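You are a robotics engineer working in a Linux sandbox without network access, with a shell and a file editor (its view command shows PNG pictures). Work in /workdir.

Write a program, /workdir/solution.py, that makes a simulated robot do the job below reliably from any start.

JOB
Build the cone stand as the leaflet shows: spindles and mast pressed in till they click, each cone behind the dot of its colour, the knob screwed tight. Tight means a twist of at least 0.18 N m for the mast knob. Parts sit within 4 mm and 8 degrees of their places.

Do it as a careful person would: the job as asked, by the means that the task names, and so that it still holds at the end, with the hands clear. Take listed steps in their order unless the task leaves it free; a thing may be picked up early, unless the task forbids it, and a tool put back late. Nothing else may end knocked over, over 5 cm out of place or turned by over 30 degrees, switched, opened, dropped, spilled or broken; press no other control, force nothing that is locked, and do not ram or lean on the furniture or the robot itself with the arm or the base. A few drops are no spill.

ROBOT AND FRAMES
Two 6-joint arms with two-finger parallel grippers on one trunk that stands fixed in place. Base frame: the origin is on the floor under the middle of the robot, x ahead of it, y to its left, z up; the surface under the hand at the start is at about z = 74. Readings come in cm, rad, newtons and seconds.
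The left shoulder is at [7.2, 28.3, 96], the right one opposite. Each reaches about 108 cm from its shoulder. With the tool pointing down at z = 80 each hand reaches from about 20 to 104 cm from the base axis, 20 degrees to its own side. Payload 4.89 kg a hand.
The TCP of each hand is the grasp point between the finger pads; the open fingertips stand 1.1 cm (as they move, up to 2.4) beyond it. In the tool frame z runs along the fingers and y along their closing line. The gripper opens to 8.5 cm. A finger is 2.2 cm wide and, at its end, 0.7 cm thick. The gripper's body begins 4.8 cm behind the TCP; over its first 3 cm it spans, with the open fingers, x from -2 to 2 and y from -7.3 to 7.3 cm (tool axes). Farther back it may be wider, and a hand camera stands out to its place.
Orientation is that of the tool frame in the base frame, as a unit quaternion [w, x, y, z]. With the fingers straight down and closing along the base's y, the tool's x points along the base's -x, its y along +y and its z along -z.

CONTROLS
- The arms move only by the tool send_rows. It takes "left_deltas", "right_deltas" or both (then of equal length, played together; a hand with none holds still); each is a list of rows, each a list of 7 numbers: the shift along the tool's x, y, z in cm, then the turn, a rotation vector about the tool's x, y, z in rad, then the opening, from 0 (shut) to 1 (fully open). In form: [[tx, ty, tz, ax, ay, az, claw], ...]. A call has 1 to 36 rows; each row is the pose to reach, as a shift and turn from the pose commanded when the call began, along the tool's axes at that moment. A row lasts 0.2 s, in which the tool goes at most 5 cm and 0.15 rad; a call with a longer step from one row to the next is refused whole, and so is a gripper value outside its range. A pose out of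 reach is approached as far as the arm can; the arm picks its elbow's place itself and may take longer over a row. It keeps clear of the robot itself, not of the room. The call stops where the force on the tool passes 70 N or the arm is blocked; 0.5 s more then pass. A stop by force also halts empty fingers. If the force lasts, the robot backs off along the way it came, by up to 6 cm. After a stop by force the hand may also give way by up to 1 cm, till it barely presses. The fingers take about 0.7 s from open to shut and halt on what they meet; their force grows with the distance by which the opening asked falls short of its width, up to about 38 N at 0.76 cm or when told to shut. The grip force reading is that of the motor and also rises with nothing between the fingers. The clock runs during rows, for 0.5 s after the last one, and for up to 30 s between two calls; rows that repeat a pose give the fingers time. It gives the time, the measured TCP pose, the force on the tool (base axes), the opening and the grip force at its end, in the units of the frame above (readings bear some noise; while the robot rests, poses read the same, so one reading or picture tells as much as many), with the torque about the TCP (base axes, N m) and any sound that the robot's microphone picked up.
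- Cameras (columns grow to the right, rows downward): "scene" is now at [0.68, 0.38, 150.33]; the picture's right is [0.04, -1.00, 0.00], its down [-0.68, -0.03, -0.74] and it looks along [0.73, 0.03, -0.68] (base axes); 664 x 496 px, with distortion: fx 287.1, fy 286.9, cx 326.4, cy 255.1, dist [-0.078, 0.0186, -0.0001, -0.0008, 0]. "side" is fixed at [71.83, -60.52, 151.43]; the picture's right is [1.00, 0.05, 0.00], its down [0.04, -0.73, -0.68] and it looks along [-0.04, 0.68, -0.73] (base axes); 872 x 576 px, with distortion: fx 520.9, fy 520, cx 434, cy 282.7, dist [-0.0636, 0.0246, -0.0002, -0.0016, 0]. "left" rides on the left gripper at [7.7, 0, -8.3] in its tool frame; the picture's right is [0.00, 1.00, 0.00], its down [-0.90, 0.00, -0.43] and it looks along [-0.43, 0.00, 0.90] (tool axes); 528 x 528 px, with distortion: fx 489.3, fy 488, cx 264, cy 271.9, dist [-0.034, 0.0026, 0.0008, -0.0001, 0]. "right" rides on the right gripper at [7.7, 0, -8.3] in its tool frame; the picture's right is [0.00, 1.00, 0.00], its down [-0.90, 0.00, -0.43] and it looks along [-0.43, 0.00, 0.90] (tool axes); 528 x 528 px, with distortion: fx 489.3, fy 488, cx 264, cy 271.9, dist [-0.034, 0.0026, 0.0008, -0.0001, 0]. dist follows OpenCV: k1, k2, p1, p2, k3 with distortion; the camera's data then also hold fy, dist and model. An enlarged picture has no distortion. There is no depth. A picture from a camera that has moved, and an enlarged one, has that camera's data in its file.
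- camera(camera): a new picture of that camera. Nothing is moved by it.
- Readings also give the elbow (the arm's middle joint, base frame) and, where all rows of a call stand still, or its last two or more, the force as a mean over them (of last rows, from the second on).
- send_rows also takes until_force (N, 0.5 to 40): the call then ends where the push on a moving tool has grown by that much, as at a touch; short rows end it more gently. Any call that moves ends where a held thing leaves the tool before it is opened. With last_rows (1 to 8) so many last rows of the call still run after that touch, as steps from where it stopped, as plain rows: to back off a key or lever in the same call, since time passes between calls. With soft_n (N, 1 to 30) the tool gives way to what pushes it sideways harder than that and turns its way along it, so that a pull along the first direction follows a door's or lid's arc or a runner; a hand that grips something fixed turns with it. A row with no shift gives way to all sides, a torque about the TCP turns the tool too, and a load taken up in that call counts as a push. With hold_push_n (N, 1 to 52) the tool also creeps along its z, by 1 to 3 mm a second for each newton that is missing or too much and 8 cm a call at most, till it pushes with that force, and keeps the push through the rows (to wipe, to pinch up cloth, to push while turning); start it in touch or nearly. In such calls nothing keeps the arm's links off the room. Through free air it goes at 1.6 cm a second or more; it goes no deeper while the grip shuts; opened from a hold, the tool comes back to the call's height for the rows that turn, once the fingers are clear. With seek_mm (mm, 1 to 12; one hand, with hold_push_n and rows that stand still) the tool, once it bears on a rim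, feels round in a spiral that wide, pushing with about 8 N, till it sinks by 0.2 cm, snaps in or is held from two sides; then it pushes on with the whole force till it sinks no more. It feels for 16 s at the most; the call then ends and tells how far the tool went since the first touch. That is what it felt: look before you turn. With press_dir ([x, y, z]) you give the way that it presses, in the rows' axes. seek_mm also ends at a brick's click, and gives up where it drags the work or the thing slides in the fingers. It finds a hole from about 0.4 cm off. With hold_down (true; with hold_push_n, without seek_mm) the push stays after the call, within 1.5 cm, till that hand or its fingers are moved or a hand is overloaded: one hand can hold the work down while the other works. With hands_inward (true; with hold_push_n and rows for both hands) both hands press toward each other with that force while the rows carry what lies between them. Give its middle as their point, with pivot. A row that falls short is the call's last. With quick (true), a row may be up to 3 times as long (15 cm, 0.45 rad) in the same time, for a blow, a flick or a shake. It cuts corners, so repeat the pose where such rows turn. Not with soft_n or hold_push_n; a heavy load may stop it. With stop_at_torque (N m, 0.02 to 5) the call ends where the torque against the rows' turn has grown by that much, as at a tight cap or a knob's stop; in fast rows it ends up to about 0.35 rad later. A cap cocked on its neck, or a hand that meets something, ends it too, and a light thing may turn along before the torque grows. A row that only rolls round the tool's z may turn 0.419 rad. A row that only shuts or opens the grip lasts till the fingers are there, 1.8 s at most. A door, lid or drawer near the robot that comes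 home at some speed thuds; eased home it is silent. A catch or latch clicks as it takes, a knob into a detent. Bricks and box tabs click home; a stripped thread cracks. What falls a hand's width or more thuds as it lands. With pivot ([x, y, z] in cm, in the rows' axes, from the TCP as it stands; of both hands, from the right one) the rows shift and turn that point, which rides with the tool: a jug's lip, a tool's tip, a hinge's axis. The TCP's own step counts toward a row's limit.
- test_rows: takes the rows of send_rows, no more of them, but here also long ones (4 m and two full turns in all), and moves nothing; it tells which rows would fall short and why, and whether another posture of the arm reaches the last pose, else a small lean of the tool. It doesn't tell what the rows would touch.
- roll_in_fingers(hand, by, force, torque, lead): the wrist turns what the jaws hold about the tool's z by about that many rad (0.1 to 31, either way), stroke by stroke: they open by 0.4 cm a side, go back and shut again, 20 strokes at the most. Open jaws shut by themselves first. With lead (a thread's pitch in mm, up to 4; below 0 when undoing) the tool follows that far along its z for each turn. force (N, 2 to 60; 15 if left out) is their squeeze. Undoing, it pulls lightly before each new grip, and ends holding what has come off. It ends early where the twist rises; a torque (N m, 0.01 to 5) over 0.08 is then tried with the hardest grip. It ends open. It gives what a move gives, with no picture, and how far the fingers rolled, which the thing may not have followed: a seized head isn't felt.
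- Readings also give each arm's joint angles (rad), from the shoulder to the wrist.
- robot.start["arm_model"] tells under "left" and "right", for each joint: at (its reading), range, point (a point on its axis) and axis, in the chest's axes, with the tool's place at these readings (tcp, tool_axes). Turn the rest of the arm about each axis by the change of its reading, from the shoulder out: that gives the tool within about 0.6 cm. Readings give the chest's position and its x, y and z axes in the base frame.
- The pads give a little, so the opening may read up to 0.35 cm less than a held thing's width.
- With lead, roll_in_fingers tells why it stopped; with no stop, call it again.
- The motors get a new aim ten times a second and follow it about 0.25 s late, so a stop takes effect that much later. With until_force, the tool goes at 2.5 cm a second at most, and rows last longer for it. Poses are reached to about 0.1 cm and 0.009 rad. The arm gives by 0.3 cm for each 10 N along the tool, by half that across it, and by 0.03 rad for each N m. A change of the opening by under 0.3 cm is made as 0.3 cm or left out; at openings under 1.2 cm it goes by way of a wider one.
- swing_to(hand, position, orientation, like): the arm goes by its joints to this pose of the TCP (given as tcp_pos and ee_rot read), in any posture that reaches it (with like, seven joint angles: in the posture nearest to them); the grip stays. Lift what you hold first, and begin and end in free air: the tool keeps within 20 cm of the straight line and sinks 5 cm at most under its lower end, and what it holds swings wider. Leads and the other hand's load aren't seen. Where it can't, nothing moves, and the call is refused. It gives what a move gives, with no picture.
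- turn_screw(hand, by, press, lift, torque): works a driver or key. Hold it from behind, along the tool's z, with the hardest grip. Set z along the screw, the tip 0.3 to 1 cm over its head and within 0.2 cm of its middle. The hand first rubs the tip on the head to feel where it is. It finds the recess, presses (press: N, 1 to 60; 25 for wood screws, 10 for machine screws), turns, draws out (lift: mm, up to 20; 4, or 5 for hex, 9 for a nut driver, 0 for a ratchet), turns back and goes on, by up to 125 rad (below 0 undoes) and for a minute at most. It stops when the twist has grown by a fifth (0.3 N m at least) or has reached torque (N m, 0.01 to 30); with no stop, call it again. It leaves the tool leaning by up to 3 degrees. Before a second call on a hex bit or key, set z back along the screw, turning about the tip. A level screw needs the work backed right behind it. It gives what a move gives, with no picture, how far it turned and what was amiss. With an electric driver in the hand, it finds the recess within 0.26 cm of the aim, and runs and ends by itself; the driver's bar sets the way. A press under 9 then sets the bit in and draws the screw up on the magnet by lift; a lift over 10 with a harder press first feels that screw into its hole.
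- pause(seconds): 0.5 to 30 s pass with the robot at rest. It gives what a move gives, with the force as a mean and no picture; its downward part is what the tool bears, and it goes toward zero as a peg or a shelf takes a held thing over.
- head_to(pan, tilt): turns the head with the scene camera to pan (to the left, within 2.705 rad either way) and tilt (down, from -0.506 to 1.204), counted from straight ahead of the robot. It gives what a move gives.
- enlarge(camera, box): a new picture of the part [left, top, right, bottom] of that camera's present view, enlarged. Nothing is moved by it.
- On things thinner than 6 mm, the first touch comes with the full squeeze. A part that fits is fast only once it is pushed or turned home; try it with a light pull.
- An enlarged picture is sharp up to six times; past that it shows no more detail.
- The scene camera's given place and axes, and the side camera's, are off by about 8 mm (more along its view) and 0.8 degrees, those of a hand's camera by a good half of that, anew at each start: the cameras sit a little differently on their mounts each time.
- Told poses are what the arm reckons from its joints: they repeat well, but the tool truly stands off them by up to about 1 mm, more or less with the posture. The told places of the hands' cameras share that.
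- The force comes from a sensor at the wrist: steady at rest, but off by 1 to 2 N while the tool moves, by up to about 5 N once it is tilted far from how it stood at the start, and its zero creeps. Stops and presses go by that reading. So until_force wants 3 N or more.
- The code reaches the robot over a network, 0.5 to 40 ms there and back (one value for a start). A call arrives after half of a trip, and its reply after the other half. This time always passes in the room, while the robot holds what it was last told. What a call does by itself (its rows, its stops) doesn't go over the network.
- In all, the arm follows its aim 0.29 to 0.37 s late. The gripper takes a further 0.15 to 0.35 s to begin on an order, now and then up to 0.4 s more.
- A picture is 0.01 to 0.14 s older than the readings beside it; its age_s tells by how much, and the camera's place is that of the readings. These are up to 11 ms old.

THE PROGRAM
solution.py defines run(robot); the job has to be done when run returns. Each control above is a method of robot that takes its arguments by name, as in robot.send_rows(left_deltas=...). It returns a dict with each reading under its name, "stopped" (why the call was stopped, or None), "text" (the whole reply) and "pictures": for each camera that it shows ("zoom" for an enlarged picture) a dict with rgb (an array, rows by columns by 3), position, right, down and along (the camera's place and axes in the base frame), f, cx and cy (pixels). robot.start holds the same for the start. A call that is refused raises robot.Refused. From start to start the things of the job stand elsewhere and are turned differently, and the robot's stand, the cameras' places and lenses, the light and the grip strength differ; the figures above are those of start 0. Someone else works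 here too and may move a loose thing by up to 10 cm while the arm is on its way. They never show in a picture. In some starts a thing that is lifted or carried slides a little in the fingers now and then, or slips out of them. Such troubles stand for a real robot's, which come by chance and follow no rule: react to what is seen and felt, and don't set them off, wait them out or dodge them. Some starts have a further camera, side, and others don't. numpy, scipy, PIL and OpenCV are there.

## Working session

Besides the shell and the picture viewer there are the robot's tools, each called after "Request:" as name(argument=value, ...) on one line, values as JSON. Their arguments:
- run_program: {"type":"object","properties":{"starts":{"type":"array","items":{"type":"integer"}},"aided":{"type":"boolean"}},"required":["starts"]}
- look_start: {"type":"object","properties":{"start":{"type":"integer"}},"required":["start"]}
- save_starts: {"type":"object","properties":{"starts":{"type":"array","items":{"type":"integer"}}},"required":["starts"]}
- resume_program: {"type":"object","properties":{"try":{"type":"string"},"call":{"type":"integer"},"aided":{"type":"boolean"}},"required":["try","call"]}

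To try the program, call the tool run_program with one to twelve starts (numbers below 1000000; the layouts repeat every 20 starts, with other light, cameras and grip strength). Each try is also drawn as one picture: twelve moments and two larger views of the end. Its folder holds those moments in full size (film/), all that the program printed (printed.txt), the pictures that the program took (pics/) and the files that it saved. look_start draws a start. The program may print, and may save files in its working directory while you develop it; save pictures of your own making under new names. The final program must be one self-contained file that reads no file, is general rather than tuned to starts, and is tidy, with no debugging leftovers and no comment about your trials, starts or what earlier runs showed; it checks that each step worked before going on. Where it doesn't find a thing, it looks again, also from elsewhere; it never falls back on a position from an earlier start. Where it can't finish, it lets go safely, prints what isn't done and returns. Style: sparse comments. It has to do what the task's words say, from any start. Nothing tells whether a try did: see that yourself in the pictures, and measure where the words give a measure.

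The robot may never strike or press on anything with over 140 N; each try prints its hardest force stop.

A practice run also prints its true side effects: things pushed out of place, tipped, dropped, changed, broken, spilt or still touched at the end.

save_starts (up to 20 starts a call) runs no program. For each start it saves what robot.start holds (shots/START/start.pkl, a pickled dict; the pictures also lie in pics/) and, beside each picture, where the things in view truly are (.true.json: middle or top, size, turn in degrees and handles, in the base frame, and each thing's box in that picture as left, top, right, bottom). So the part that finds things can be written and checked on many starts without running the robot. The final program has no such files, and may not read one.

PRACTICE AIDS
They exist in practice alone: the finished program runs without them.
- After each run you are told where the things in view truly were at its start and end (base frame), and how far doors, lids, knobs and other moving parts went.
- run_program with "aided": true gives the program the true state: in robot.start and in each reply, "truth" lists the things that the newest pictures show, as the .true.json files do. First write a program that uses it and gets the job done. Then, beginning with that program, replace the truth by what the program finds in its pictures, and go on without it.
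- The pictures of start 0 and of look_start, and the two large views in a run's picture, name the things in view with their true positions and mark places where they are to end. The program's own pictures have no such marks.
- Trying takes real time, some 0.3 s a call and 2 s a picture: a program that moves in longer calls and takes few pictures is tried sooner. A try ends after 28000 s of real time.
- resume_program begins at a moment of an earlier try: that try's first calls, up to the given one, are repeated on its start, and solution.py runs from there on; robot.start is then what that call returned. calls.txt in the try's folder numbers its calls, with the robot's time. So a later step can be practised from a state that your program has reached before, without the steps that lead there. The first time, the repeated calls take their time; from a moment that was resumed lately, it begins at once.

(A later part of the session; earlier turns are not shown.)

```bash
cd /workdir && cat devtail.py x_drop.py dev.py t_hunt.py t_show.py lg chk ed.py
```

```text
# ---- development wrapper
import pickle, time, sys, traceback
np.set_printoptions(precision=2, suppress=True, linewidth=250)
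LOG = open('log.txt', 'w') if 'QUIET' not in globals() else sys.stdout
REC, NOW = [], [0, 0]
def log(*a): print('%3d %5.1f' % (len(REC), NOW[0]), *a, file=LOG, flush=True)
def pp(p): return 'None' if p is None else '%s ax%s yaw%.0f' % (p.p, p.axis, np.degrees(np.arctan2(p.R[1, 0], p.R[0, 0])))
class Spy:
    def __init__(s, robot): s.r, s.start, s.Refused = robot, robot.start, robot.Refused
    def camera(s, **k):
        r = s.r.camera(**k); q = dict(r); q['pictures'] = {c: {a: b for a, b in p.items() if a != 'rgb'} for c, p in r['pictures'].items()}
        REC.append(('camera', k, q)); log('  cam', k['camera'], sum(e[0] == 'camera' for e in REC) - 1); return r
    def __getattr__(s, name):
        def call(**k):
            if NOW[0] > globals().get('CAP', 1500): raise SystemError('time cap')
            r = getattr(s.r, name)(**k); REC.append((name, k, {a: b for a, b in r.items() if a != 'pictures'})); NOW[0] = r.get('t', NOW[0])
            side = 'left' if 'left_deltas' in k or k.get('hand') == 'left' else 'right'
            extra = [l for l in r['text'].split('\n') if l and not l.startswith(('t:', 'left_', 'right_', 'chest', 'head', 'left joints', 'right joints'))]
            rows = k.get(side + '_deltas', [[]])
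            log('  mv', side[0], len(rows), np.array(rows[-1]), *['%s=%s' % (a, b) for a, b in k.items() if 'deltas' not in a and a != 'press_dir'], '->', np.array(r[side + '_tcp_pos']), 'F', np.array(r[side + '_wrist_force']), 'Tz', r[side + '_torque'][2], 'w', r[side + '_gripper_width'], *[e[:170] for e in extra])
            return r
        return call
def _wrap(cls, name, show=None):
    f = getattr(cls, name)
    def g(self, *a, **k):
        t = time.process_time()
        try: r = f(self, *a, **k)
        except Trouble as e:
            if not hasattr(e, 'logged'): e.logged = 1; log('!!', name, type(e).__name__, e); print('%.0f' % NOW[0], name, e)
            raise
        if show: log(name, show(self, r, *a), '(%.1fs)' % (time.process_time() - t))
        return r
    setattr(cls, name, g)
FITS = []
_fit = fit
def fit(shape, guess, views, *a, **k):
    s = _fit(shape, guess, views, *a, **k); FITS.append((shape, guess, None, s)); del FITS[:-40]; return s
def ms(n): return np.array([f[3].match for f in FITS[-n:]])
def ws(n): return np.array([f[3].worst for f in FITS[-n:]])
B, S = Builder, Scene
NAMES = {'cone holder': 'cone holder', 'mast': 'square mast', 'knob': 'mast knob'}
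def truth_near(name, point):
    T = sum([e[2].get('truth') or [] for e in REC if e[0] == 'camera'][-2:], [])
    T = [t for t in T if t['name'] == ('embroidery cone' if name.endswith(' cone') else NAMES.get(name, name))]
    if not T: return ''
    t = min(T[::-1], key=lambda t: norm(t['centre'] - point))
    return 'ERR%s tilt%s yaw%s' % (point - t['centre'], t['tilt'], t['yaw'])
_fs = follow_slide
def follow_slide(*a):
    del FITS[:]; s = _fs(*a); sc = np.array([(f[3].match + f[3].worst) / 2 for f in FITS])
    FS[:] = ['%.2f/%.2f n%d first%.2f best%.2f' % (s.match, s.worst, len(sc), sc[0], sc.max())]; return s
FS = ['']
def held_log(s, r, h, v):
    return 'hold %s %s %s' % (pp(h.hold), FS[0], truth_near(h.load.kind.name, (v.tool @ h.hold).place(h.load.shape.middle)))
def gp(g): return 'z%.1f tilt%.2f w%.1f/%.1f' % (g.point[2], angle_between(g.pose.axis, -UP), g.width, g.opening)
_wrap(S, 'find', lambda s, r, kind, *a: (kind.name, [pp(p.pose) + (' ' + truth_near(kind.name, p.middle) if p.pose else '') for p in s.parts if p.kind is kind and p.seat is None]))
_wrap(S, 'find_base', lambda s, r, *a: (r, pp(s.base)))
_wrap(B, 'calibrate', lambda s, r, h: (h.side, len(r), h.mount.p - MOUNT.p, pp(s.scene.base)))
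_wrap(S, 'track_base', lambda s, r, *a: '%s m%s w%s' % (pp(r), ms(1), ws(1)))
_wrap(S, 'examine', lambda s, r, p, v: '%s %s m%s w%s tint%.2f %s' % (p.kind.name, pp(p.pose), ms(2), ws(2), tint(p.shape, p.pose, v[0]), truth_near(p.kind.name, p.middle)))
_wrap(B, 'ways_to_take', lambda s, r, p: (p.kind.name, len(r), r and round(r[0][0], 1)))
_take = B.take
def take(s, p, h, g, t): log('plan', p.kind.name, h.side, gp(g), pp(p.pose @ t @ g.pose)); return _take(s, p, h, g, t)
B.take = take
_wrap(B, 'take', lambda s, r, p, h, *a: 'hold %s w%.2f' % (pp(h.hold), h.width))
_wrap(B, 'check_hold', held_log)
_wrap(B, 'insert', lambda s, r, h, goal, n: '%s try%d left%.2f %s' % (r, n, (h.pose @ h.hold).p[2] - goal.p[2], h.sounds))
_wrap(B, 'sits', lambda s, r, h, p, seat: '%s m%s w%s off%s' % (r, ms(1), ws(1), FITS[-1][3].pose.place(p.shape.middle) - FITS[-1][1].place(p.shape.middle)))
_wrap(B, 'finish', lambda s, r, p, *a: '==== DONE ' + p.kind.name)
for n in 'tighten', 'move_aside': _wrap(B, n, lambda s, r, *a: r)
_wrap(Hand, 'is_fast', lambda s, r: r)
for n in 'screw', 'hunt', 'recover', 'survey', 'push_home', 'make_room', 'refind_base', 'set_down': _wrap(B, n, lambda *a: 'ok')
_wrap(B, 'advance')
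_run = run
def run(robot):
    t = time.time()
    try: _run(Spy(robot))
    except BaseException: log(traceback.format_exc()); raise
    finally:
        if 'QUIET' not in globals(): pickle.dump((robot.start, REC), open('rec.pkl', 'wb'))
        log('real %.0f cpu %.0f rss %d' % (time.time() - t, time.process_time(), __import__('resource').getrusage(0).ru_maxrss // 1024))

# ---- forced drops (development only)
DROP_KINDS, DROPPED = globals().get('DROP_KINDS', ['spindle', 'felt pad', 'cone holder', 'cone', 'mast', 'thread guide', 'knob']), []
RNG = [None, {}]
_go = Hand.go
def go(h, goal):
    if h.load:
        name = 'cone' if h.load.kind.name.endswith(' cone') else h.load.kind.name
        if RNG[0] is None: RNG[0] = np.random.default_rng(int(1000 * h.mat_tone[2]) + globals().get('SEED', 0))
        rng, plan = RNG
        if name not in plan: plan[name] = [h.load, rng.integers(3) if h.load.kind in (SPINDLE, PAD, HOLDER) or name == 'cone' else 0, rng.random() < .25]
        p = plan[name]
        if p[0] is not h.load: p[0], p[1] = h.load, p[1] - 1
        far = norm((goal.p - h.pose.p) * FLAT) > 3
        if name in DROP_KINDS and name not in DROPPED and p[1] <= 0 and (far or p[2]):
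            DROPPED.append(name); poses = h.path(h.pose, goal); k = int(rng.uniform(.3 if p[2] else 0, 1) * len(poses)) + 1
            o = h.opening; back = h.pose.inverse(); steps = [back @ q for q in poses[:k + 1] + poses[:k + 1][-1:] * 2]
            rows = [[*s.p, *rotvec(s.R), (o if i < k - 3 else min(h.width + 1.5, 8.5)) / 8.5] for i, s in enumerate(steps)]
            h.reply = h.robot.send_rows(**{h.side + '_deltas': [list(map(float, r)) for r in rows]})
            h.opening = min(h.grip.width + 1.5, 8.5); h.send(np.zeros((2, 6))); h.set_opening(o)
            log('DROP', name, pp(h.pose @ h.hold)); raise Trouble('forced drop')
    return _go(h, goal)
Hand.go = go
_fill = B.fill
def fill(s, places):
    try: _fill(s, places)
    except GiveUp as e: log('==== GAVE UP', e); print('GAVE UP', e); s.recover()
B.fill = fill
import pickle,json,numpy as np,cv2,glob,time,sys
np.set_printoptions(precision=3,suppress=True,linewidth=200)
for f in sorted(glob.glob('/workdir/src/*.py')): exec(compile(open(f).read(),f,'exec'))
STARTS=[0,1,2,3,4,5,8,9,11,13,16,18]
class FakeHand:
    def __init__(s,side): s.side=side; s.mount=MOUNT
    def set(s,last):
        s.pose=Pose(last[s.side+'_tcp_pos'],Rotation.from_quat(np.roll(last[s.side+'_ee_rot'],-1)).as_matrix()); s.width=last[s.side+'_gripper_width']; return s
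def load(path,mounts=None):
    start,rec=pickle.load(open(path,'rb')); H={k:FakeHand(k) for k in ('left','right')}; V=[]
    for e in rec:
        side,last,r=e[:3]; v=View(H[side].set(last),r['pictures'][side]); v.tag=e[3] if len(e)>3 else 'cal'; v.truth=r.get('truth'); v.raw=r['pictures'][side]['rgb']; V.append(v)
    for h in H.values():
        c=[v for v in V if v.hand is h][0].tones; h.mat_tone=np.median(c[(c[...,0]<-.1)&(c[...,1]<.1)],0)
    if mounts:
        for k in H: H[k].mount=Pose(*mounts[k])
    return start,H,V
def load13(s): return load(f'/workdir/runs/013_start{s}/rec.pkl',pickle.load(open(f'/workdir/cal/{s}.pkl','rb')))
NAMES={'cone stand base':'base','spindle':'spindle','felt pad':'pad','cone holder':'holder','embroidery cone':'cone','square mast':'mast','thread guide':'guide','mast knob':'knob'}
def truths(T):
    out=[]; cones=iter(CONE_COLOURS)
    for t in T:
        k=NAMES[t['name']]; p=np.r_[t['centre'][:2],t['foot_top_z'][0]]; R=spin(np.radians(t['yaw']))
        sh=BASE if k=="base" else ({"spindle":SPINDLE,"pad":PAD,"holder":HOLDER,"mast":MAST,"guide":GUIDE,"knob":KNOB}.get(k) or CONES[next(cones)]).shape
        if k=='guide': p=p+R@[0,2.45,0]; R=R@spin(-np.pi/2)
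        out.append((k,sh,Pose(p,R),t))
    return out
def draw(view,items,around=None,half=None,size=400,others=()):
    if around is None: c=np.array([263.5,263.5]); h=264
    else: c=view.project(np.array(around)); h=half*489/norm(view.camera.p-around)
    k=size/(2*h); M=np.array([[k,0,size/2-k*c[0]],[0,k,size/2-k*c[1]]])
    im=cv2.warpAffine(view.raw,M,(size,size),flags=cv2.INTER_CUBIC)
    for sh,po in items:
        pts,n,_=view.outline(sh,po,others)
        for u in view.project(pts): cv2.circle(im,tuple(np.round((M@np.r_[u,1])*16).astype(int)),14,(255,0,255),-1,cv2.LINE_AA,4)
    return im
def label(im,t): cv2.putText(im,t,(3,14),0,.45,(0,0,0),3); cv2.putText(im,t,(3,14),0,.45,(255,255,0),1); return im
def sheet(ims,cols,path='/workdir/v/a.png'):
    while len(ims)%cols: ims.append(ims[0]*0)
    cv2.imwrite(path,np.vstack([np.hstack(ims[i:i+cols]) for i in range(0,len(ims),cols)])[...,::-1])
import os,copy
class Pic(dict):
    def __missing__(s,k):
        if k=='rgb': return cv2.imread(s['file'])[...,::-1].copy()
        raise KeyError(k)
def record(run):
    start,rec=pickle.load(open(run+'/rec.pkl','rb'))[:2]
    files=sorted(f for f in glob.glob(run+'/pics/*.png') if not os.path.basename(f).startswith('000')); files.sort(key=lambda f:int(os.path.basename(f).split('_')[0])); k=0
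    for e in rec:
        if e[0]=='camera':
            for c,p in list(e[2]['pictures'].items()): e[2]['pictures'][c]=Pic(p,file=files[k])
            k+=1
    return start,rec
class Replay:
    class Refused(Exception): pass
    def __init__(s,run): s.start,s.rec=record(run); s.i=0
    def __getattr__(s,name):
        def call(**k):
            e=s.rec[s.i]; s.i+=1; assert e[0]==name,(s.i,e[0],name); return e[2]
        return call
def runviews(run):
    """views of a run by call number, the builder after calibration (parts not found), truth at the start"""
    start,rec=record(run); r=Replay(run); b=Builder(r); b.scene.take_stock=lambda *a,**k:None; cache=run+'/cal.pkl'
    H={h.side:h for h in b.hands}; V={}
    if os.path.exists(cache): m=pickle.load(open(cache,'rb'))
    else:
        b.survey()
        m={k:(h.mount.p,h.mount.R,h.mat_tone) for k,h in H.items()}; m['base']=b.scene.base.p,b.scene.base.R; m['n']=r.i; pickle.dump(m,open(cache,'wb'))
    b=Builder(r); H={h.side:h for h in b.hands}
    for k,h in H.items(): h.mount=Pose(*m[k][:2]); h.mat_tone=m[k][2]
    b.scene.set_base(Pose(*m['base']))
    class Lazy(dict):
        def __getitem__(s,i):
            v=dict.__getitem__(s,i)
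            if not isinstance(v,View):
                h,reply,p=v; old=h.reply; h.reply=reply; v=View(h,p); v.raw=p['rgb']; v.truth=rec[i-1][2].get('truth'); h.reply=old; s[i]=v
            return v
    V=Lazy()
    for i,e in enumerate(rec):
        if e[0]=='camera':
            c=e[1]['camera']; V[i+1]=(H[c],H[c].reply,e[2]['pictures'][c])
        else:
            side='left' if 'left_deltas' in e[1] or e[1].get('hand')=='left' else 'right'; H[side].reply=e[2]
    sv=[V[i] for i in V if i<=m['n']]; b.views,b.close=sv[:-10],sv[-10:]; b.scene.table=Table(sv,b.scene.base)
    lay=int(run.split('start')[1].strip('/'))%20
    T={}
    for f in glob.glob(f'/workdir/shots/{lay}/pics/*.true.json'):
        j=json.load(open(f)); j=j['things'] if isinstance(j,dict) else j
        if len(j)>len(T): T=j
    return b,V,truths(T)
from dev import *
import dev
_s=open('/workdir/src/f_scene.py').read(); _k="                if self.could_rest(kind, fine.pose, relief):\n"; assert _k in _s
exec(_s.replace(_k,"                DBG(kind,view,rough,fine,self.could_rest(kind, fine.pose, relief))\n"+_k),dev.__dict__); Scene=dev.Scene
TN={'cone holder':HOLDER,'square mast':MAST,'mast knob':KNOB,'spindle':SPINDLE,'felt pad':PAD,'thread guide':GUIDE}
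def scene_at(run,calls,kind,cache={}):
    """scene from the truth of the given views; parts of this kind that are not upright or are near `lost` have no pose"""
    if run not in cache: cache[run]=runviews('runs/'+run)
    b,V,T0=cache[run]; sc=Scene(); sc.table=b.scene.table; sc.set_base(b.scene.base); sc.first_views=b.views+b.close
    views=[V[n] for n in calls]; things=[]
    for v in views[::-1]:
        for t in v.truth:
            if not any(u['name']==t['name'] and norm(np.array(u['centre'])-t['centre'])<.5 for u in things): things.append(t)
    true=[]; cones=list(CONES.values())
    for t in things:
        if t['name']=='cone stand base': continue
        k=TN.get(t['name']) or next(c for c in sorted(cones,key=lambda c:-max(tint(c.shape,Pose(np.array(t['centre'])-4.2*UP),v) for v in views)))
        p=np.r_[t['centre'][:2],t['foot_top_z'][0]]; R=spin(np.radians(t['yaw']))
        if k is GUIDE: p=p+R@[0,2.45,0]; R=R@spin(-np.pi/2)
        off=sc.base.local(p); seated=t['tilt']<5 and min(norm(off[:2]-h) for h in HOLES+[SOCKET])<.5
        if k is kind and not seated and (t['tilt']>3 or KIT[k]==1 or not any(norm(np.array(u[3]['centre'])-t['centre'])<.5 for u in T0)): true.append(t); continue
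        if t['tilt']>5 and not(k is PAD and t['tilt']>175): continue
        if sc.missing(k):
            part=sc.missing(k)[0]; part.pose=Pose(p,R)
            if seated: part.seat=sc.base.inverse()@part.pose
    for part in sc.missing(kind)[max(1,len(true)):]: part.pose=Pose([0,0,0])
    return sc,views,true
CASES=[('020_start10',(515,517),MAST),('020_start6',(436,438),MAST),('020_start6',(445,447),MAST),('020_start6',(569,571),GUIDE),('020_start6',(569,571),SPINDLE),('020_start10',(515,517),SPINDLE),('020_start10',(84,86),SPINDLE),('020_start6',(96,98),SPINDLE),
 ('020_start10',(875,877),GUIDE),('020_start10',(1004,1006),KNOB),('020_start10',(1004,1006),GUIDE),('020_start10',(84,86),PAD),('020_start6',(96,98),PAD)]
if __name__=='__main__':
    import dev; ims=[]
    for k in list(map(int,sys.argv[1:])) or range(len(CASES)):
        run,calls,kind=CASES[k]; sc,views,true=scene_at(run,calls,kind); t=time.time(); out=[]
        if not true: print(k,'no truth'); continue
        c=np.array(true[0]['centre']); parts=sc.missing(kind)
        def DBG(kind,view,rough,fine,ok):
            m=fine.pose.place(kind.shape.middle); d=min(norm(m-u['centre']) for u in true)
            sco=(quality(kind,rough)+2*quality(kind,fine))/3-sc.handicap(kind,fine)
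            out.append((sco,'%s s%.2f r%.2f/%.2f f%.2f/%.2f n%d d%.1f ax%.2f'%('T' if d<1.9 else 'F',sco,rough.match,rough.worst,fine.match,fine.worst,len(fine.matches),d,fine.pose.axis[2]),ok))
        dev.DBG=DBG
        sc.find(kind,views,c+[3,2,0],22,[.6],[0,*kind.rests])
        print(k,run,kind.name,'tilt',[u['tilt'] for u in true],[p.pose and round(float(min(norm(p.middle-u['centre']) for u in true)),2) for p in parts],'%.0fs'%(time.time()-t))
        out.sort(reverse=True); print('     ',*[o[1]+'!'*(not o[2]) for o in out if o[1][0]=='T'][:1],'|',*[o[1] for o in out if o[1][0]=='F' and o[2]][:2],sep='  ',flush=True)
        ims+=[label(draw(v,[(p.shape,p.pose) for p in parts if p.pose],c,11,300),str(k)) for v in views]
    sheet(ims,4,'/workdir/v/%s.png'%os.environ.get('OUT','a'))
from dev import *
run=sys.argv[1]; start,rec=record('runs/'+run); ims=[]
size=int(sys.argv[2]); cols=int(sys.argv[3])
for n in map(int,sys.argv[4:]):
    while rec[n-1][0]!='camera': n+=1
    p=list(rec[n-1][2]['pictures'].values())[0]; ims.append(label(cv2.resize(p['rgb'],(size,size),interpolation=cv2.INTER_AREA),str(n)))
sheet(ims,cols)
#!/bin/bash
# lg run [pattern]
grep -v '  mv\|  cam' /workdir/runs/$1/log.txt | grep -E "${2:-.}" | sed -E 's/ +/ /g; s/-0\. /0 /g; s/ \([0-9.]+s\)//' | cut -c1-${3:-190}
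#!/bin/bash
for d in "$@"; do echo "== $d: $(tail -1 $d/log.txt)"; grep -h '!!\|leant on' $d/log.txt | cut -c1-150; grep -c DONE $d/log.txt; grep -h tighten $d/log.txt | tail -2; done
class F:
    def __init__(s,name):
        import glob; s.p=glob.glob('/workdir/src/%s*'%name)[0] if len(name)==1 else '/workdir/'+name; s.s=open(s.p).read()
    def __enter__(s): return s
    def __exit__(s,t,*a):
        if t is None: open(s.p,'w').write(s.s)
    def rep(s,a,b,n=1):
        assert s.s.count(a)==n,(s.s.count(a),a); s.s=s.s.replace(a,b)
    def span(s,a,b,new):
        assert s.s.count(a)==1,(s.s.count(a),a); i=s.s.index(a); j=s.s.index(b,i+1) if b else len(s.s); s.s=s.s[:i]+new+s.s[j:]
```

```bash
cd /workdir && ./chk runs/027_* | cut -c1-140 | head -150
```

```text
== runs/027_start62: 695 1386.8 real 1820 cpu 191 rss 384
 51 105.1 !! advance Trouble forced drop
 53 106.3 !! check_hold Trouble the spindle is no longer held
147 280.3 !! advance Trouble forced drop
149 281.6 !! check_hold Trouble the felt pad is no longer held
258 469.3 !! advance Trouble forced drop
260 470.5 !! check_hold Trouble the cone holder is no longer held
356 672.8 !! advance Trouble forced drop
358 674.0 !! check_hold Trouble the yellow cone is no longer held
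441 821.1 !! advance Trouble forced drop
443 822.4 !! check_hold Trouble the mast is no longer held
480 884.3 !! advance Trouble forced drop
482 885.5 !! check_hold Trouble the thread guide is no longer held
519 953.7 !! advance Trouble forced drop
521 955.0 !! check_hold Trouble the knob is no longer held
596 1125.2 !! examine Trouble the knob is not where it was
694 1381.8 !! advance GiveUp the knob was not found
14
== runs/027_start63: 883 1982.8 real 3043 cpu 590 rss 404
 88 163.8 !! advance Trouble forced drop
 90 165.2 !! check_hold Trouble the spindle is no longer held
164 339.4 !! advance Trouble forced drop
166 340.7 !! check_hold Trouble the felt pad is no longer held
238 467.0 !! advance Trouble forced drop
240 468.3 !! check_hold Trouble the cone holder is no longer held
295 578.9 !! advance Trouble forced drop
297 580.2 !! check_hold Trouble the red cone is no longer held
362 696.0 !! advance Trouble forced drop
364 697.3 !! check_hold Trouble the mast is no longer held
382 742.7 !! track_base BaseMoved the base is not where it was
390 758.2 !! track_base BaseMoved the base is not where it was
398 773.7 !! track_base BaseMoved the base is not where it was
406 789.3 !! track_base BaseMoved the base is not where it was
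414 804.8 !! track_base BaseMoved the base is not where it was
419 813.6 !! advance Trouble the mast does not go in
443 862.3 !! track_base BaseMoved the base is not where it was
451 877.5 !! track_base BaseMoved the base is not where it was
459 892.6 !! track_base BaseMoved the base is not where it was
467 908.2 !! track_base BaseMoved the base is not where it was
475 923.7 !! track_base BaseMoved the base is not where it was
480 932.5 !! advance Trouble the mast does not go in
501 969.7 !! track_base BaseMoved the base is not where it was
509 985.5 !! track_base BaseMoved the base is not where it was
517 1001.2 !! track_base BaseMoved the base is not where it was
525 1016.7 !! track_base BaseMoved the base is not where it was
533 1032.3 !! track_base BaseMoved the base is not where it was
538 1041.1 !! advance Trouble the mast does not go in
560 1079.7 !! track_base BaseMoved the base is not where it was
577 1113.9 !! track_base BaseMoved the base is not where it was
618 1186.5 !! advance Trouble forced drop
620 1187.8 !! check_hold Trouble the thread guide is no longer held
641 1238.0 !! set_down Trouble forced drop
643 1239.3 !! check_hold Trouble the knob is no longer held
806 1830.0 !! advance GiveUp the thread guide was not found
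14
879 1974.6 tighten (np.float64(5.118), np.float64(0.28)) (0.1s)
== runs/027_start68: 1067 2600.2 real 3729 cpu 754 rss 398
 69 127.5 !! advance Trouble forced drop
 71 128.7 !! check_hold Trouble the spindle is no longer held
 80 175.9 !! examine Trouble the spindle is not where it was
 89 221.6 !! examine Trouble the spindle is not where it was
198 531.8 !! examine Trouble the spindle is not where it was
207 577.7 !! examine Trouble the spindle is not where it was
271 802.4 !! examine Trouble the spindle is not where it was
327 977.4 !! examine Trouble the spindle is not where it was
341 1033.5 !! examine Trouble the spindle is not where it was
453 1338.7 !! advance Trouble forced drop
455 1340.0 !! check_hold Trouble the felt pad is no longer held
500 1422.7 !! examine Trouble the cone holder is not where it was
518 1452.0 !! advance Trouble forced drop
520 1453.3 !! check_hold Trouble the cone holder is no longer held
572 1587.0 !! finish Trouble the cone holder does not sit in its place
585 1625.8 !! finish Trouble the cone holder does not sit in its place
597 1663.6 !! finish Trouble the cone holder does not sit in its place
629 1748.6 !! finish Trouble the cone holder does not sit in its place
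640 1765.7 !! finish Trouble the cone holder does not sit in its place
651 1782.8 !! finish Trouble the cone holder does not sit in its place
662 1799.8 !! finish Trouble the cone holder does not sit in its place
673 1816.9 !! finish Trouble the cone holder does not sit in its place
685 1835.3 !! finish Trouble the cone holder does not sit in its place
697 1853.4 !! finish Trouble the cone holder does not sit in its place
709 1871.7 !! finish Trouble the cone holder does not sit in its place
720 1888.9 !! finish Trouble the cone holder does not sit in its place
739 1921.2 !! advance Trouble forced drop
741 1922.5 !! check_hold Trouble the red cone is no longer held
774 2012.7 !! finish Trouble the red cone does not sit in its place
785 2033.5 !! finish Trouble the red cone does not sit in its place
796 2054.4 !! finish Trouble the red cone does not sit in its place
807 2075.3 !! finish Trouble the red cone does not sit in its place
818 2096.0 !! finish Trouble the red cone does not sit in its place
829 2119.9 !! finish Trouble the red cone does not sit in its place
840 2140.9 !! finish Trouble the red cone does not sit in its place
851 2162.1 !! finish Trouble the red cone does not sit in its place
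862 2182.6 !! finish Trouble the red cone does not sit in its place
873 2203.3 !! finish Trouble the red cone does not sit in its place
885 2225.2 !! finish Trouble the red cone does not sit in its place
896 2245.8 !! finish Trouble the red cone does not sit in its place
910 2272.8 !! finish Trouble the red cone does not sit in its place
930 2309.8 !! advance Trouble forced drop
932 2311.0 !! check_hold Trouble the mast is no longer held
972 2414.9 !! advance Trouble forced drop
974 2416.2 !! check_hold Trouble the thread guide is no longer held
1008 2476.6 !! advance Trouble forced drop
1010 2477.9 !! check_hold Trouble the knob is no longer held
7
    turned, twist = self.tighten(hand)
  File "solution.py", line 1543, in tighten
== runs/027_start69: 580 1147.4 real 1559 cpu 162 rss 388
 70 126.0 !! advance Trouble forced drop
 72 127.2 !! check_hold Trouble the spindle is no longer held
129 226.0 !! advance Trouble forced drop
131 227.2 !! check_hold Trouble the felt pad is no longer held
203 350.5 !! advance Trouble forced drop
205 351.7 !! check_hold Trouble the cone holder is no longer held
304 535.8 !! advance Trouble forced drop
306 537.0 !! check_hold Trouble the yellow cone is no longer held
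356 617.7 !! advance Trouble forced drop
358 618.9 !! check_hold Trouble the mast is no longer held
422 751.7 !! advance Trouble forced drop
424 752.9 !! check_hold Trouble the thread guide is no longer held
456 811.8 !! advance Trouble forced drop
458 813.0 !! check_hold Trouble the knob is no longer held
579 1143.4 !! advance GiveUp the knob was not found
14
== runs/027_start73: 755 1643.7 real 2559 cpu 489 rss 389
 67 123.7 !! advance Trouble the left hand was stopped: stopped in row 6 (left hand): the held thing left the tool; the commanded pose is no
 69 124.9 !! check_hold Trouble the spindle is no longer held
 86 151.6 !! advance Trouble forced drop
 88 152.8 !! check_hold Trouble the spindle is no longer held
 96 170.9 !! examine Trouble the spindle is not where it was
105 213.5 !! examine Trouble the spindle is not where it was
113 255.5 !! examine Trouble the spindle is not where it was
121 296.6 !! examine Trouble the spindle is not where it was
129 330.9 !! examine Trouble the spindle is not where it was
145 388.9 !! examine Trouble the spindle is not where it was
156 433.9 !! examine Trouble the spindle is not where it was
165 477.8 !! examine Trouble the spindle is not where it was
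173 519.1 !! examine Trouble the spindle is not where it was
277 744.5 !! advance Trouble forced drop
279 745.8 !! check_hold Trouble the felt pad is no longer held
333 837.9 !! advance Trouble forced drop
335 839.2 !! check_hold Trouble the cone holder is no longer held
401 958.4 !! advance Trouble the right hand was stopped: stopped in row 5 (right hand): the held thing left the tool; the commanded pose is 
403 959.7 !! check_hold Trouble the red cone is no longer held
439 1028.0 !! advance Trouble forced drop
441 1029.2 !! check_hold Trouble the yellow cone is no longer held
493 1124.0 !! advance Trouble forced drop
495 1125.3 !! check_hold Trouble the mast is no longer held
514 1192.2 !! track_base BaseMoved the base is not where it was
522 1207.5 !! track_base BaseMoved the base is not where it was
```

```bash
cd /workdir && ./lg 027_start63 'mast|track_base|refind|find_base|DROP' 200 | awk '$2>800' | head -70
```

```text
414 804.8 !! track_base BaseMoved the base is not where it was
419 813.6 find_base (True, '[72.8 -4.9 73.87] ax[0. 0. 1.] yaw-82')
419 813.6 refind_base ok
419 813.6 !! advance Trouble the mast does not go in
430 833.0 ways_to_take ('mast', 252, np.float64(2.0))
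430 833.0 plan mast right z11.0 tilt1.10 w1.4/3.1 [54.21 -6.25 75.83] ax[-0.39 0.23 -0.89] yaw150
434 843.7 examine mast [44.36 -0.47 74.63] ax[ 0.86 -0.51 0. ] yaw-18 m[0.78 0.8 ] w[0.47 0.46] tint1.00 ERR[ 0.06 -0.06 -0.04] tilt90 yaw59.0
436 848.5 examine mast [44.33 -0.48 74.66] ax[ 0.86 -0.51 0. ] yaw-15 m[0.7 0.72] w[0.47 0.49] tint1.00 ERR[ 0.03 -0.07 -0.01] tilt90 yaw59.0
443 862.3 !! track_base BaseMoved the base is not where it was
448 871.1 find_base (True, '[72.78 -4.9 73.86] ax[0. 0. 1.] yaw-82')
448 871.1 refind_base ok
451 877.5 !! track_base BaseMoved the base is not where it was
456 886.2 find_base (True, '[72.76 -4.93 73.88] ax[0. 0. 1.] yaw-82')
456 886.2 refind_base ok
459 892.6 !! track_base BaseMoved the base is not where it was
464 901.4 find_base (True, '[72.74 -4.93 73.84] ax[0. 0. 1.] yaw-82')
464 901.4 refind_base ok
467 908.2 !! track_base BaseMoved the base is not where it was
472 917.0 find_base (True, '[72.76 -4.94 73.88] ax[0. 0. 1.] yaw-82')
472 917.0 refind_base ok
475 923.7 !! track_base BaseMoved the base is not where it was
480 932.5 find_base (True, '[72.76 -4.94 73.86] ax[0. 0. 1.] yaw-82')
480 932.5 refind_base ok
480 932.5 !! advance Trouble the mast does not go in
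491 951.3 ways_to_take ('mast', 236, np.float64(2.1))
491 951.3 plan mast right z11.0 tilt1.10 w1.4/3.1 [54.24 -3.67 75.75] ax[-0.39 -0.22 -0.89] yaw-150
493 952.9 examine mast [44.1 -9.38 74.69] ax[0.87 0.49 0. ] yaw44 m[0.76 0.77] w[0.57 0.57] tint1.00 ERR[ 0.07 -0.01 0.04] tilt90 yaw120.0
495 957.6 examine mast [44.11 -9.41 74.69] ax[0.87 0.49 0. ] yaw45 m[0.71 0.75] w[0.58 0.57] tint1.00 ERR[ 0.07 -0.03 0.03] tilt90 yaw120.0
501 969.7 !! track_base BaseMoved the base is not where it was
506 978.5 find_base (True, '[72.8 -4.93 73.85] ax[0. 0. 1.] yaw-82')
506 978.5 refind_base ok
509 985.5 !! track_base BaseMoved the base is not where it was
514 994.3 find_base (True, '[72.77 -4.94 73.89] ax[0. 0. 1.] yaw-82')
514 994.3 refind_base ok
517 1001.2 !! track_base BaseMoved the base is not where it was
522 1010.0 find_base (True, '[72.77 -4.91 73.86] ax[0. 0. 1.] yaw-82')
522 1010.0 refind_base ok
525 1016.7 !! track_base BaseMoved the base is not where it was
530 1025.5 find_base (True, '[72.76 -4.93 73.91] ax[0. 0. 1.] yaw-82')
530 1025.5 refind_base ok
533 1032.3 !! track_base BaseMoved the base is not where it was
538 1041.1 find_base (True, '[72.77 -4.91 73.9 ] ax[0. 0. 1.] yaw-82')
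538 1041.1 refind_base ok
538 1041.1 !! advance Trouble the mast does not go in
549 1059.6 ways_to_take ('mast', 242, np.float64(2.1))
549 1059.6 plan mast right z8.5 tilt0.79 w1.4/3.1 [52.38 -4.78 75.58] ax[-0.61 -0.36 -0.71] yaw-150
551 1061.6 examine mast [43.96 -9.63 74.72] ax[0.87 0.5 0. ] yaw-42 m[0.91 0.94] w[0.9 0.94] tint1.00 ERR[0.09 0.01 0.03] tilt90 yaw120.0
553 1066.4 examine mast [43.97 -9.65 74.69] ax[0.87 0.5 0. ] yaw-42 m[0.82 0.87] w[0.81 0.86] tint1.00 ERR[ 0.09 -0.01 0.01] tilt90 yaw120.0
560 1079.7 !! track_base BaseMoved the base is not where it was
565 1088.3 find_base (True, '[72.76 -4.92 73.86] ax[0. 0. 1.] yaw-82')
565 1088.3 refind_base ok
568 1095.8 track_base [72.66 -4.9 73.98] ax[0 0. 1.] yaw-83 m[0.59] w[0.51]
577 1113.9 !! track_base BaseMoved the base is not where it was
584 1126.8 find_base (True, '[72.74 -4.94 73.85] ax[0. 0. 1.] yaw-82')
584 1126.8 refind_base ok
584 1126.8 ways_to_take ('mast', 28, np.float64(0.8))
584 1126.8 plan mast right z13.7 tilt0.00 w1.4/3.1 [76.53 -4.41 90.69] ax[ 0. 0 -1.] yaw-173
586 1130.9 examine mast [76.49 -4.44 75.6 ] ax[ 0. 0 1.] yaw7 m[0.53 0.56] w[0.35 0.53] tint1.00 ERR[ 0.09 -0.04 -0.05] tilt0 yaw-172.0
589 1135.0 examine mast [76.46 -4.45 75.63] ax[ 0. 0 1.] yaw7 m[0.53 0.54] w[0.39 0.47] tint1.00 ERR[ 0.06 -0.05 -0.02] tilt0 yaw-172.0
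596 1146.4 track_base [72.64 -4.97 74. ] ax[0 0 1.] yaw-82 m[0.61] w[0.55]
606 1164.5 track_base [72.64 -4.96 74.04] ax[0 0 1.] yaw-82 m[0.63] w[0.57]
606 1164.5 finish ==== DONE mast
618 1186.5 DROP thread guide [76.48 -4.47 95.77] ax[ 0. 0 1.] yaw-172
641 1238.0 DROP knob [ 59.23 -20.37 85.45] ax[ 0. -0.01 1. ] yaw13
819 1858.3 track_base [72.63 -4.94 74.08] ax[0 0. 1.] yaw-82 m[0.45] w[0.39]
882 1977.4 track_base [72.62 -4.92 74.04] ax[0 0. 1.] yaw-82 m[0.4] w[0.36]
```

```bash
cd /workdir && python3 t_show.py 027_start63 400 4 382 443 501 560 568 577 596 606 && sed -n '/^560 /,/^586 /p' runs/027_start63/log.txt | cut -c1-220
```

```text
560 1079.7   cam right 151
560 1079.7 check_hold hold [ 4.83 -0.04  7.42] ax[-0.71 -0.   -0.7 ] yaw180 0.71/0.55 n16 first0.26 best0.63 ERR[-0.01 -0.11  0.92] tilt0 yaw98.0 (0.1s)
560 1079.7 !! track_base BaseMoved the base is not where it was
561 1081.9   mv r 6 [-7.77  0.02 -7.74  0.    0.   -0.    0.  ] -> [ 74.72  -4.63 101.97] F [-0.3  0.1 -2. ] Tz -0.07 w 1.4
562 1085.4   mv r 14 [ -3.06   9.97 -15.37   0.29   0.75   0.69   0.  ] -> [ 64.74   4.19 114.99] F [ 0.2 -0.4 -0.8] Tz -0.02 w 1.4
563 1085.4   cam right 152
564 1088.3   mv r 11 [-10.22 -14.94   0.07  -0.     0.    -1.2    0.  ] -> [ 64.79 -13.95 115.01] F [ 0.8  0.1 -0.4] Tz 0.0 w 1.4
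565 1088.3   cam right 153
565 1088.3 find_base (True, '[72.76 -4.92 73.86] ax[0. 0. 1.] yaw-82') (1.8s)
565 1088.3 refind_base ok (1.8s)
566 1094.3   mv r 17 [-14.25  -0.42  20.88  -0.44  -0.71  -1.04   0.  ] -> [76.72 -6.29 94.08] F [ 0.2 -0.7  0.1] Tz -0.02 w 1.4
567 1095.8   mv r 4 [ 2.81 -0.13  2.81  0.   -0.   -0.01  0.  ] -> [76.85 -6.17 90.09] F [ 0.1 -0.7 -0.2] Tz -0.07 w 1.4
568 1095.8   cam right 154
568 1095.8 check_hold hold [ 5.45 -0.02  8.01] ax[-0.71 -0.   -0.7 ] yaw180 0.62/0.62 n16 first0.30 best0.62 ERR[ 0.04 -0.03  0.03] tilt0 yaw-172.0 (0.1s)
568 1095.8 track_base [72.66 -4.9  73.98] ax[-0.  0.  1.] yaw-83 m[0.59] w[0.51] (0.0s)
569 1097.4   mv r 3 [0.18 0.16 0.09 0.01 0.   0.01 0.  ] -> [76.7  -6.28 89.94] F [ 0.3 -0.9 -0.1] Tz -0.05 w 1.4
570 1100.3   mv r 11 [1.02 0.01 1.02 0.   0.   0.   0.  ] until_force=5 -> [76.69 -6.24 88.5 ] F [-0.5 -1.2 -0.4] Tz -0.07 w 1.4
571 1103.3   mv r 8 [2.43 0.01 2.42 0.   0.   0.   0.  ] until_force=5 -> [76.68 -6.26 85.27] F [-0.9 -1.3  4.3] Tz -0.06 w 1.4
572 1105.6   mv r 8 [0. 0. 0. 0. 0. 0. 0.] hold_push_n=15 -> [76.7  -6.31 85.23] F [-3.3 -1.4 14.9] Tz -0.02 w 1.4
573 1107.9   mv r 8 [0. 0. 0. 0. 0. 0. 0.] hold_push_n=21 -> [76.7  -6.37 85.  ] F [-4.2 -1.2 17.9] Tz -0.01 w 1.4 heard: snap
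573 1107.9 insert True try1 left-0.08 ['snap'] (0.0s)
574 1110.5   mv r 1 [0.   0.   0.   0.   0.   0.   0.36] -> [76.65 -6.32 85.02] F [ 0.1 -0.9  0.5] Tz -0.07 w 3.13
575 1112.6   mv r 7 [-10.09  -0.08  -9.83  -0.     0.     0.     0.36] -> [76.77 -6.14 98.29] F [ 0.1 -0.6 -0.1] Tz -0.06 w 3.13
576 1113.9   mv r 3 [-0.47  0.14 -0.69 -0.   -0.01 -0.01  0.36] -> [76.64 -6.35 99.1 ] F [ 0.1 -1.2  0. ] Tz -0.1 w 3.13
577 1113.9   cam right 155
577 1113.9 !! track_base BaseMoved the base is not where it was
578 1115.3   mv r 1 [0.   0.   0.   0.   0.   0.   0.54] -> [76.64 -6.35 99.1 ] F [-0.2 -1.1  0.1] Tz -0.13 w 4.64
579 1117.0   mv r 5 [-7.09 -0.03 -6.9  -0.    0.    0.    0.54] -> [ 76.67  -6.27 108.94] F [ 0.3 -0.8  0.1] Tz -0.06 w 4.64
579 1117.0 recover ok (0.0s)
580 1122.3   mv r 23 [-7.59  9.67  7.67  0.76  0.44  1.99  1.  ] -> [ 65.66   3.19 109.03] F [ 0.4 -0.6  0. ] Tz -0.01 w 8.53
581 1123.8   mv r 4 [ 1.28  0.45  0.09  0.05 -0.04  0.2   1.  ] -> [ 64.59   4.1  108.97] F [ 0.4 -0.6 -0.4] Tz -0.04 w 8.53
582 1123.8   cam right 156
583 1126.8   mv r 11 [-10.14 -14.87  -0.05   0.    -0.    -1.19   1.  ] -> [ 64.67 -13.94 108.99] F [-0.1  0.  -0.1] Tz 0.0 w 8.53
584 1126.8   cam right 157
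584 1126.8 find_base (True, '[72.74 -4.94 73.85] ax[0. 0. 1.] yaw-82') (1.9s)
584 1126.8 refind_base ok (2.0s)
584 1126.8 ways_to_take ('mast', 28, np.float64(0.8)) (0.1s)
584 1126.8 plan mast right z13.7 tilt0.00 w1.4/3.1 [76.53 -4.41 90.69] ax[ 0. -0. -1.] yaw-173
585 1130.9   mv r 7 [-15.18   1.26   7.86  -0.    -0.     0.47   0.36] -> [ 76.48  -4.27 101.16] F [ 0.1 -0.7 -0.1] Tz 0.0 w 3.13
586 1130.9   cam right 158
```

View /workdir/v/a.png

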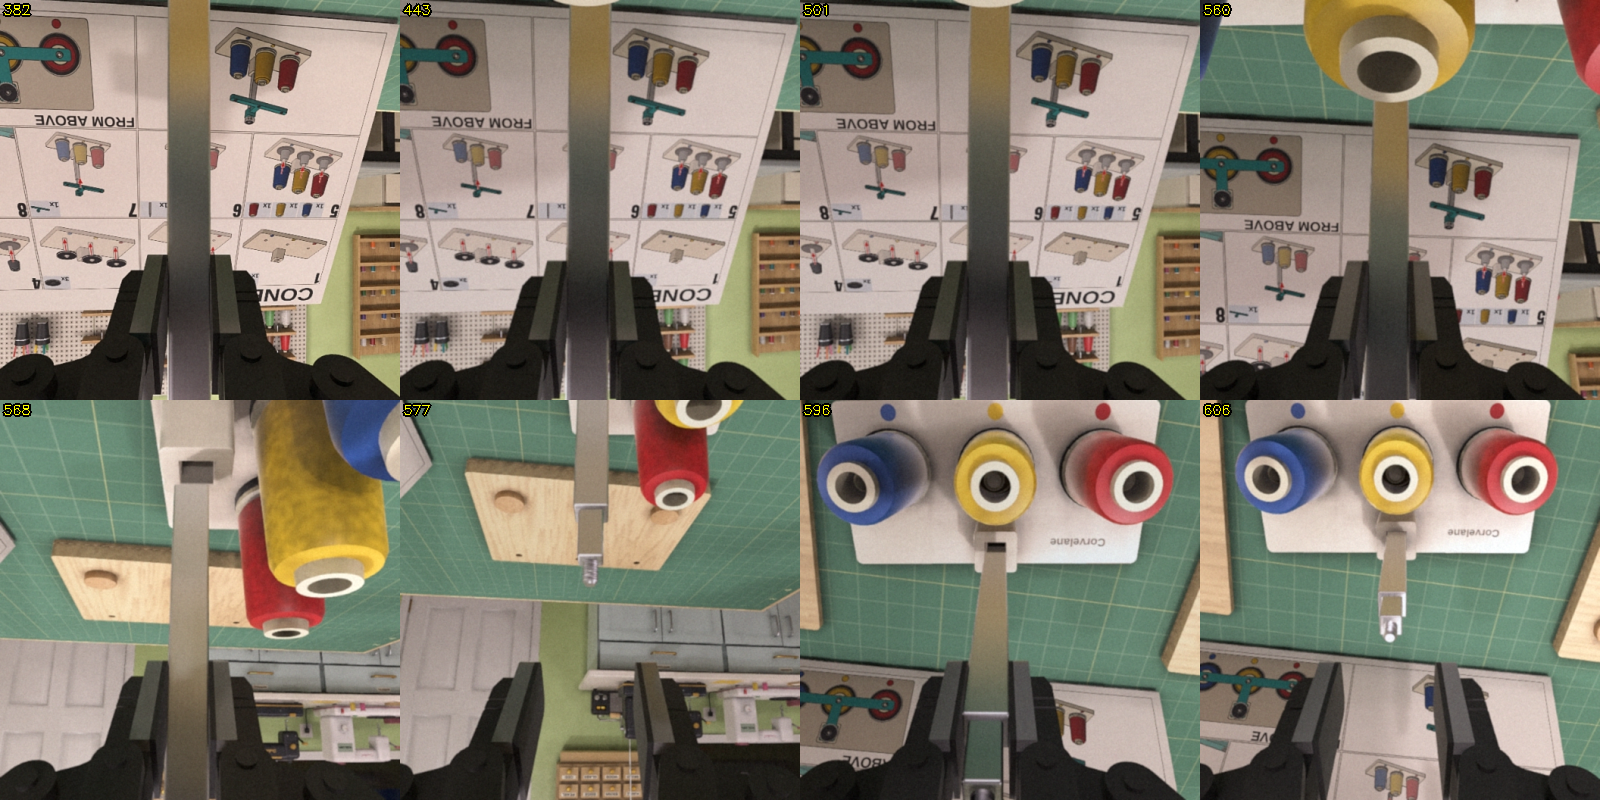

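```bash
cd /workdir && ./lg 027_start69 'knob|DROP' 200 | awk '$1>450' | head -30; grep -n 'cam ' runs/027_start69/log.txt | awk -F'[: ]+' '$2>455 && $2<500' | head -20; ./lg 027_start62 'knob|DROP' 200 | awk '$1>515' | head -40
```

```text
456 811.8 DROP knob [68.02 -8.25 92.84] ax[0.01 0. 1. ] yaw105
458 813.0 !! check_hold Trouble the knob is no longer held
464 823.7 find ('knob', ['[85.05 -4.84 75.54] ax[0 0 -1.] yaw-180 ERR[ 0.05 -0.04 -0.06] tilt180 yaw-150.0'])
464 823.7 ways_to_take ('knob', 8, np.float64(6.9))
468 830.9 find ('knob', ['[84.93 -4.71 75.54] ax[0 0 -1.] yaw-180 ERR[-0.07 0.09 -0.06] tilt180 yaw-150.0'])
468 830.9 ways_to_take ('knob', 10, np.float64(6.9))
472 838.1 find ('knob', ['[84.91 -4.71 75.54] ax[0 0. -1.] yaw-180 ERR[-0.09 0.09 -0.06] tilt180 yaw-150.0'])
472 838.1 ways_to_take ('knob', 10, np.float64(6.9))
476 845.3 find ('knob', ['None'])
476 845.3 find ('knob', ['[ 97.86 -21.76 84.96] ax[0.72 0.03 0.7 ] yaw3 ERR[ 13.43 -16.93 10.72] tilt180 yaw-150.0'])
476 845.3 ways_to_take ('knob', 0, [])
480 864.2 find ('knob', ['[84.99 -4.52 75.54] ax[0 0. -1.] yaw180 ERR[0 0.28 -0.06] tilt180 yaw-150.0'])
480 864.2 ways_to_take ('knob', 9, np.float64(6.9))
484 872.1 find ('knob', ['None'])
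484 872.1 find ('knob', ['None'])
488 891.6 find ('knob', ['None'])
492 898.6 find ('knob', ['None'])
496 906.4 find ('knob', ['None'])
501 916.0 find ('knob', ['None'])
506 926.2 find ('knob', ['None'])
511 933.2 find ('knob', ['None'])
516 942.5 find ('knob', ['None'])
520 948.5 find ('knob', ['None'])
525 956.6 find ('knob', ['None'])
529 962.7 find ('knob', ['None'])
533 971.8 find ('knob', ['None'])
533 971.8 find ('knob', ['None'])
537 1005.7 find ('knob', ['None'])
537 1005.7 find ('knob', ['None'])
542 1041.1 find ('knob', ['None'])
719:458 813.0   cam right 111
725:462 820.9   cam right 112
727:464 823.7   cam right 113
734:466 828.1   cam right 114
736:468 830.9   cam right 115
743:470 835.3   cam right 116
745:472 838.1   cam right 117
752:474 842.5   cam right 118
754:476 845.3   cam right 119
762:478 861.4   cam right 120
764:480 864.2   cam right 121
771:482 869.3   cam right 122
773:484 872.1   cam right 123
777:486 888.8   cam right 124
779:488 891.6   cam right 125
782:490 895.7   cam right 126
784:492 898.6   cam right 127
787:494 903.6   cam right 128
789:496 906.4   cam right 129
793:499 913.2   cam left 130
519 953.7 DROP knob [ 69.07 -28.19 90.75] ax[0. 0.01 1. ] yaw44
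521 955.0 !! check_hold Trouble the knob is no longer held
527 964.3 find ('knob', ['None'])
527 964.3 find ('knob', ['None'])
531 975.7 find ('knob', ['None'])
535 982.6 find ('knob', ['None'])
539 988.6 find ('knob', ['None'])
543 994.8 find ('knob', ['None'])
547 1003.1 find ('knob', ['None'])
551 1011.0 find ('knob', ['None'])
556 1022.3 find ('knob', ['None'])
560 1028.4 find ('knob', ['None'])
564 1036.0 find ('knob', ['None'])
568 1042.2 find ('knob', ['None'])
573 1052.2 find ('knob', ['None'])
573 1052.2 find ('knob', ['None'])
577 1064.7 find ('knob', ['None'])
577 1064.7 find ('knob', ['None'])
581 1081.7 find ('knob', ['None'])
581 1081.7 find ('knob', ['None'])
585 1093.0 find ('knob', ['None'])
585 1093.0 find ('knob', ['None'])
589 1104.1 find ('knob', ['None'])
589 1104.1 find ('knob', ['None'])
593 1114.2 find ('knob', ['None'])
593 1114.2 find ('knob', ['[62.6 6.62 74.92] ax[ 0.47 -0.54 0.7 ] yaw-49 ERR[-0.02 -0.31 0.18] tilt57 yaw-147.0'])
593 1114.2 ways_to_take ('knob', 44, np.float64(3.9))
593 1114.2 plan knob left z1.1 tilt0.79 w2.7/4.4 [63.11 6.03 77.51] ax[-0.01 0.01 -1. ] yaw131
596 1125.2 !! examine Trouble the knob is not where it was
603 1134.6 find ('knob', ['None'])
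603 1134.6 find ('knob', ['None'])
607 1154.4 find ('knob', ['None'])
611 1162.2 find ('knob', ['None'])
615 1171.0 find ('knob', ['None'])
619 1177.9 find ('knob', ['None'])
624 1188.0 find ('knob', ['None'])
628 1194.1 find ('knob', ['None'])
633 1202.7 find ('knob', ['None'])
637 1208.8 find ('knob', ['None'])
642 1217.0 find ('knob', ['None'])
```

```bash
cd /workdir && python3 t_show.py 027_start69 400 4 459 464 468 472 && cp v/a.png v/b.png && python3 t_show.py 027_start62 400 4 522 527 531 596 && python3 -c "
import cv2,numpy as np
cv2.imwrite('v/a.png',np.vstack([cv2.imread('v/b.png'),cv2.imread('v/a.png')]))"
```

```text
(no output)
```

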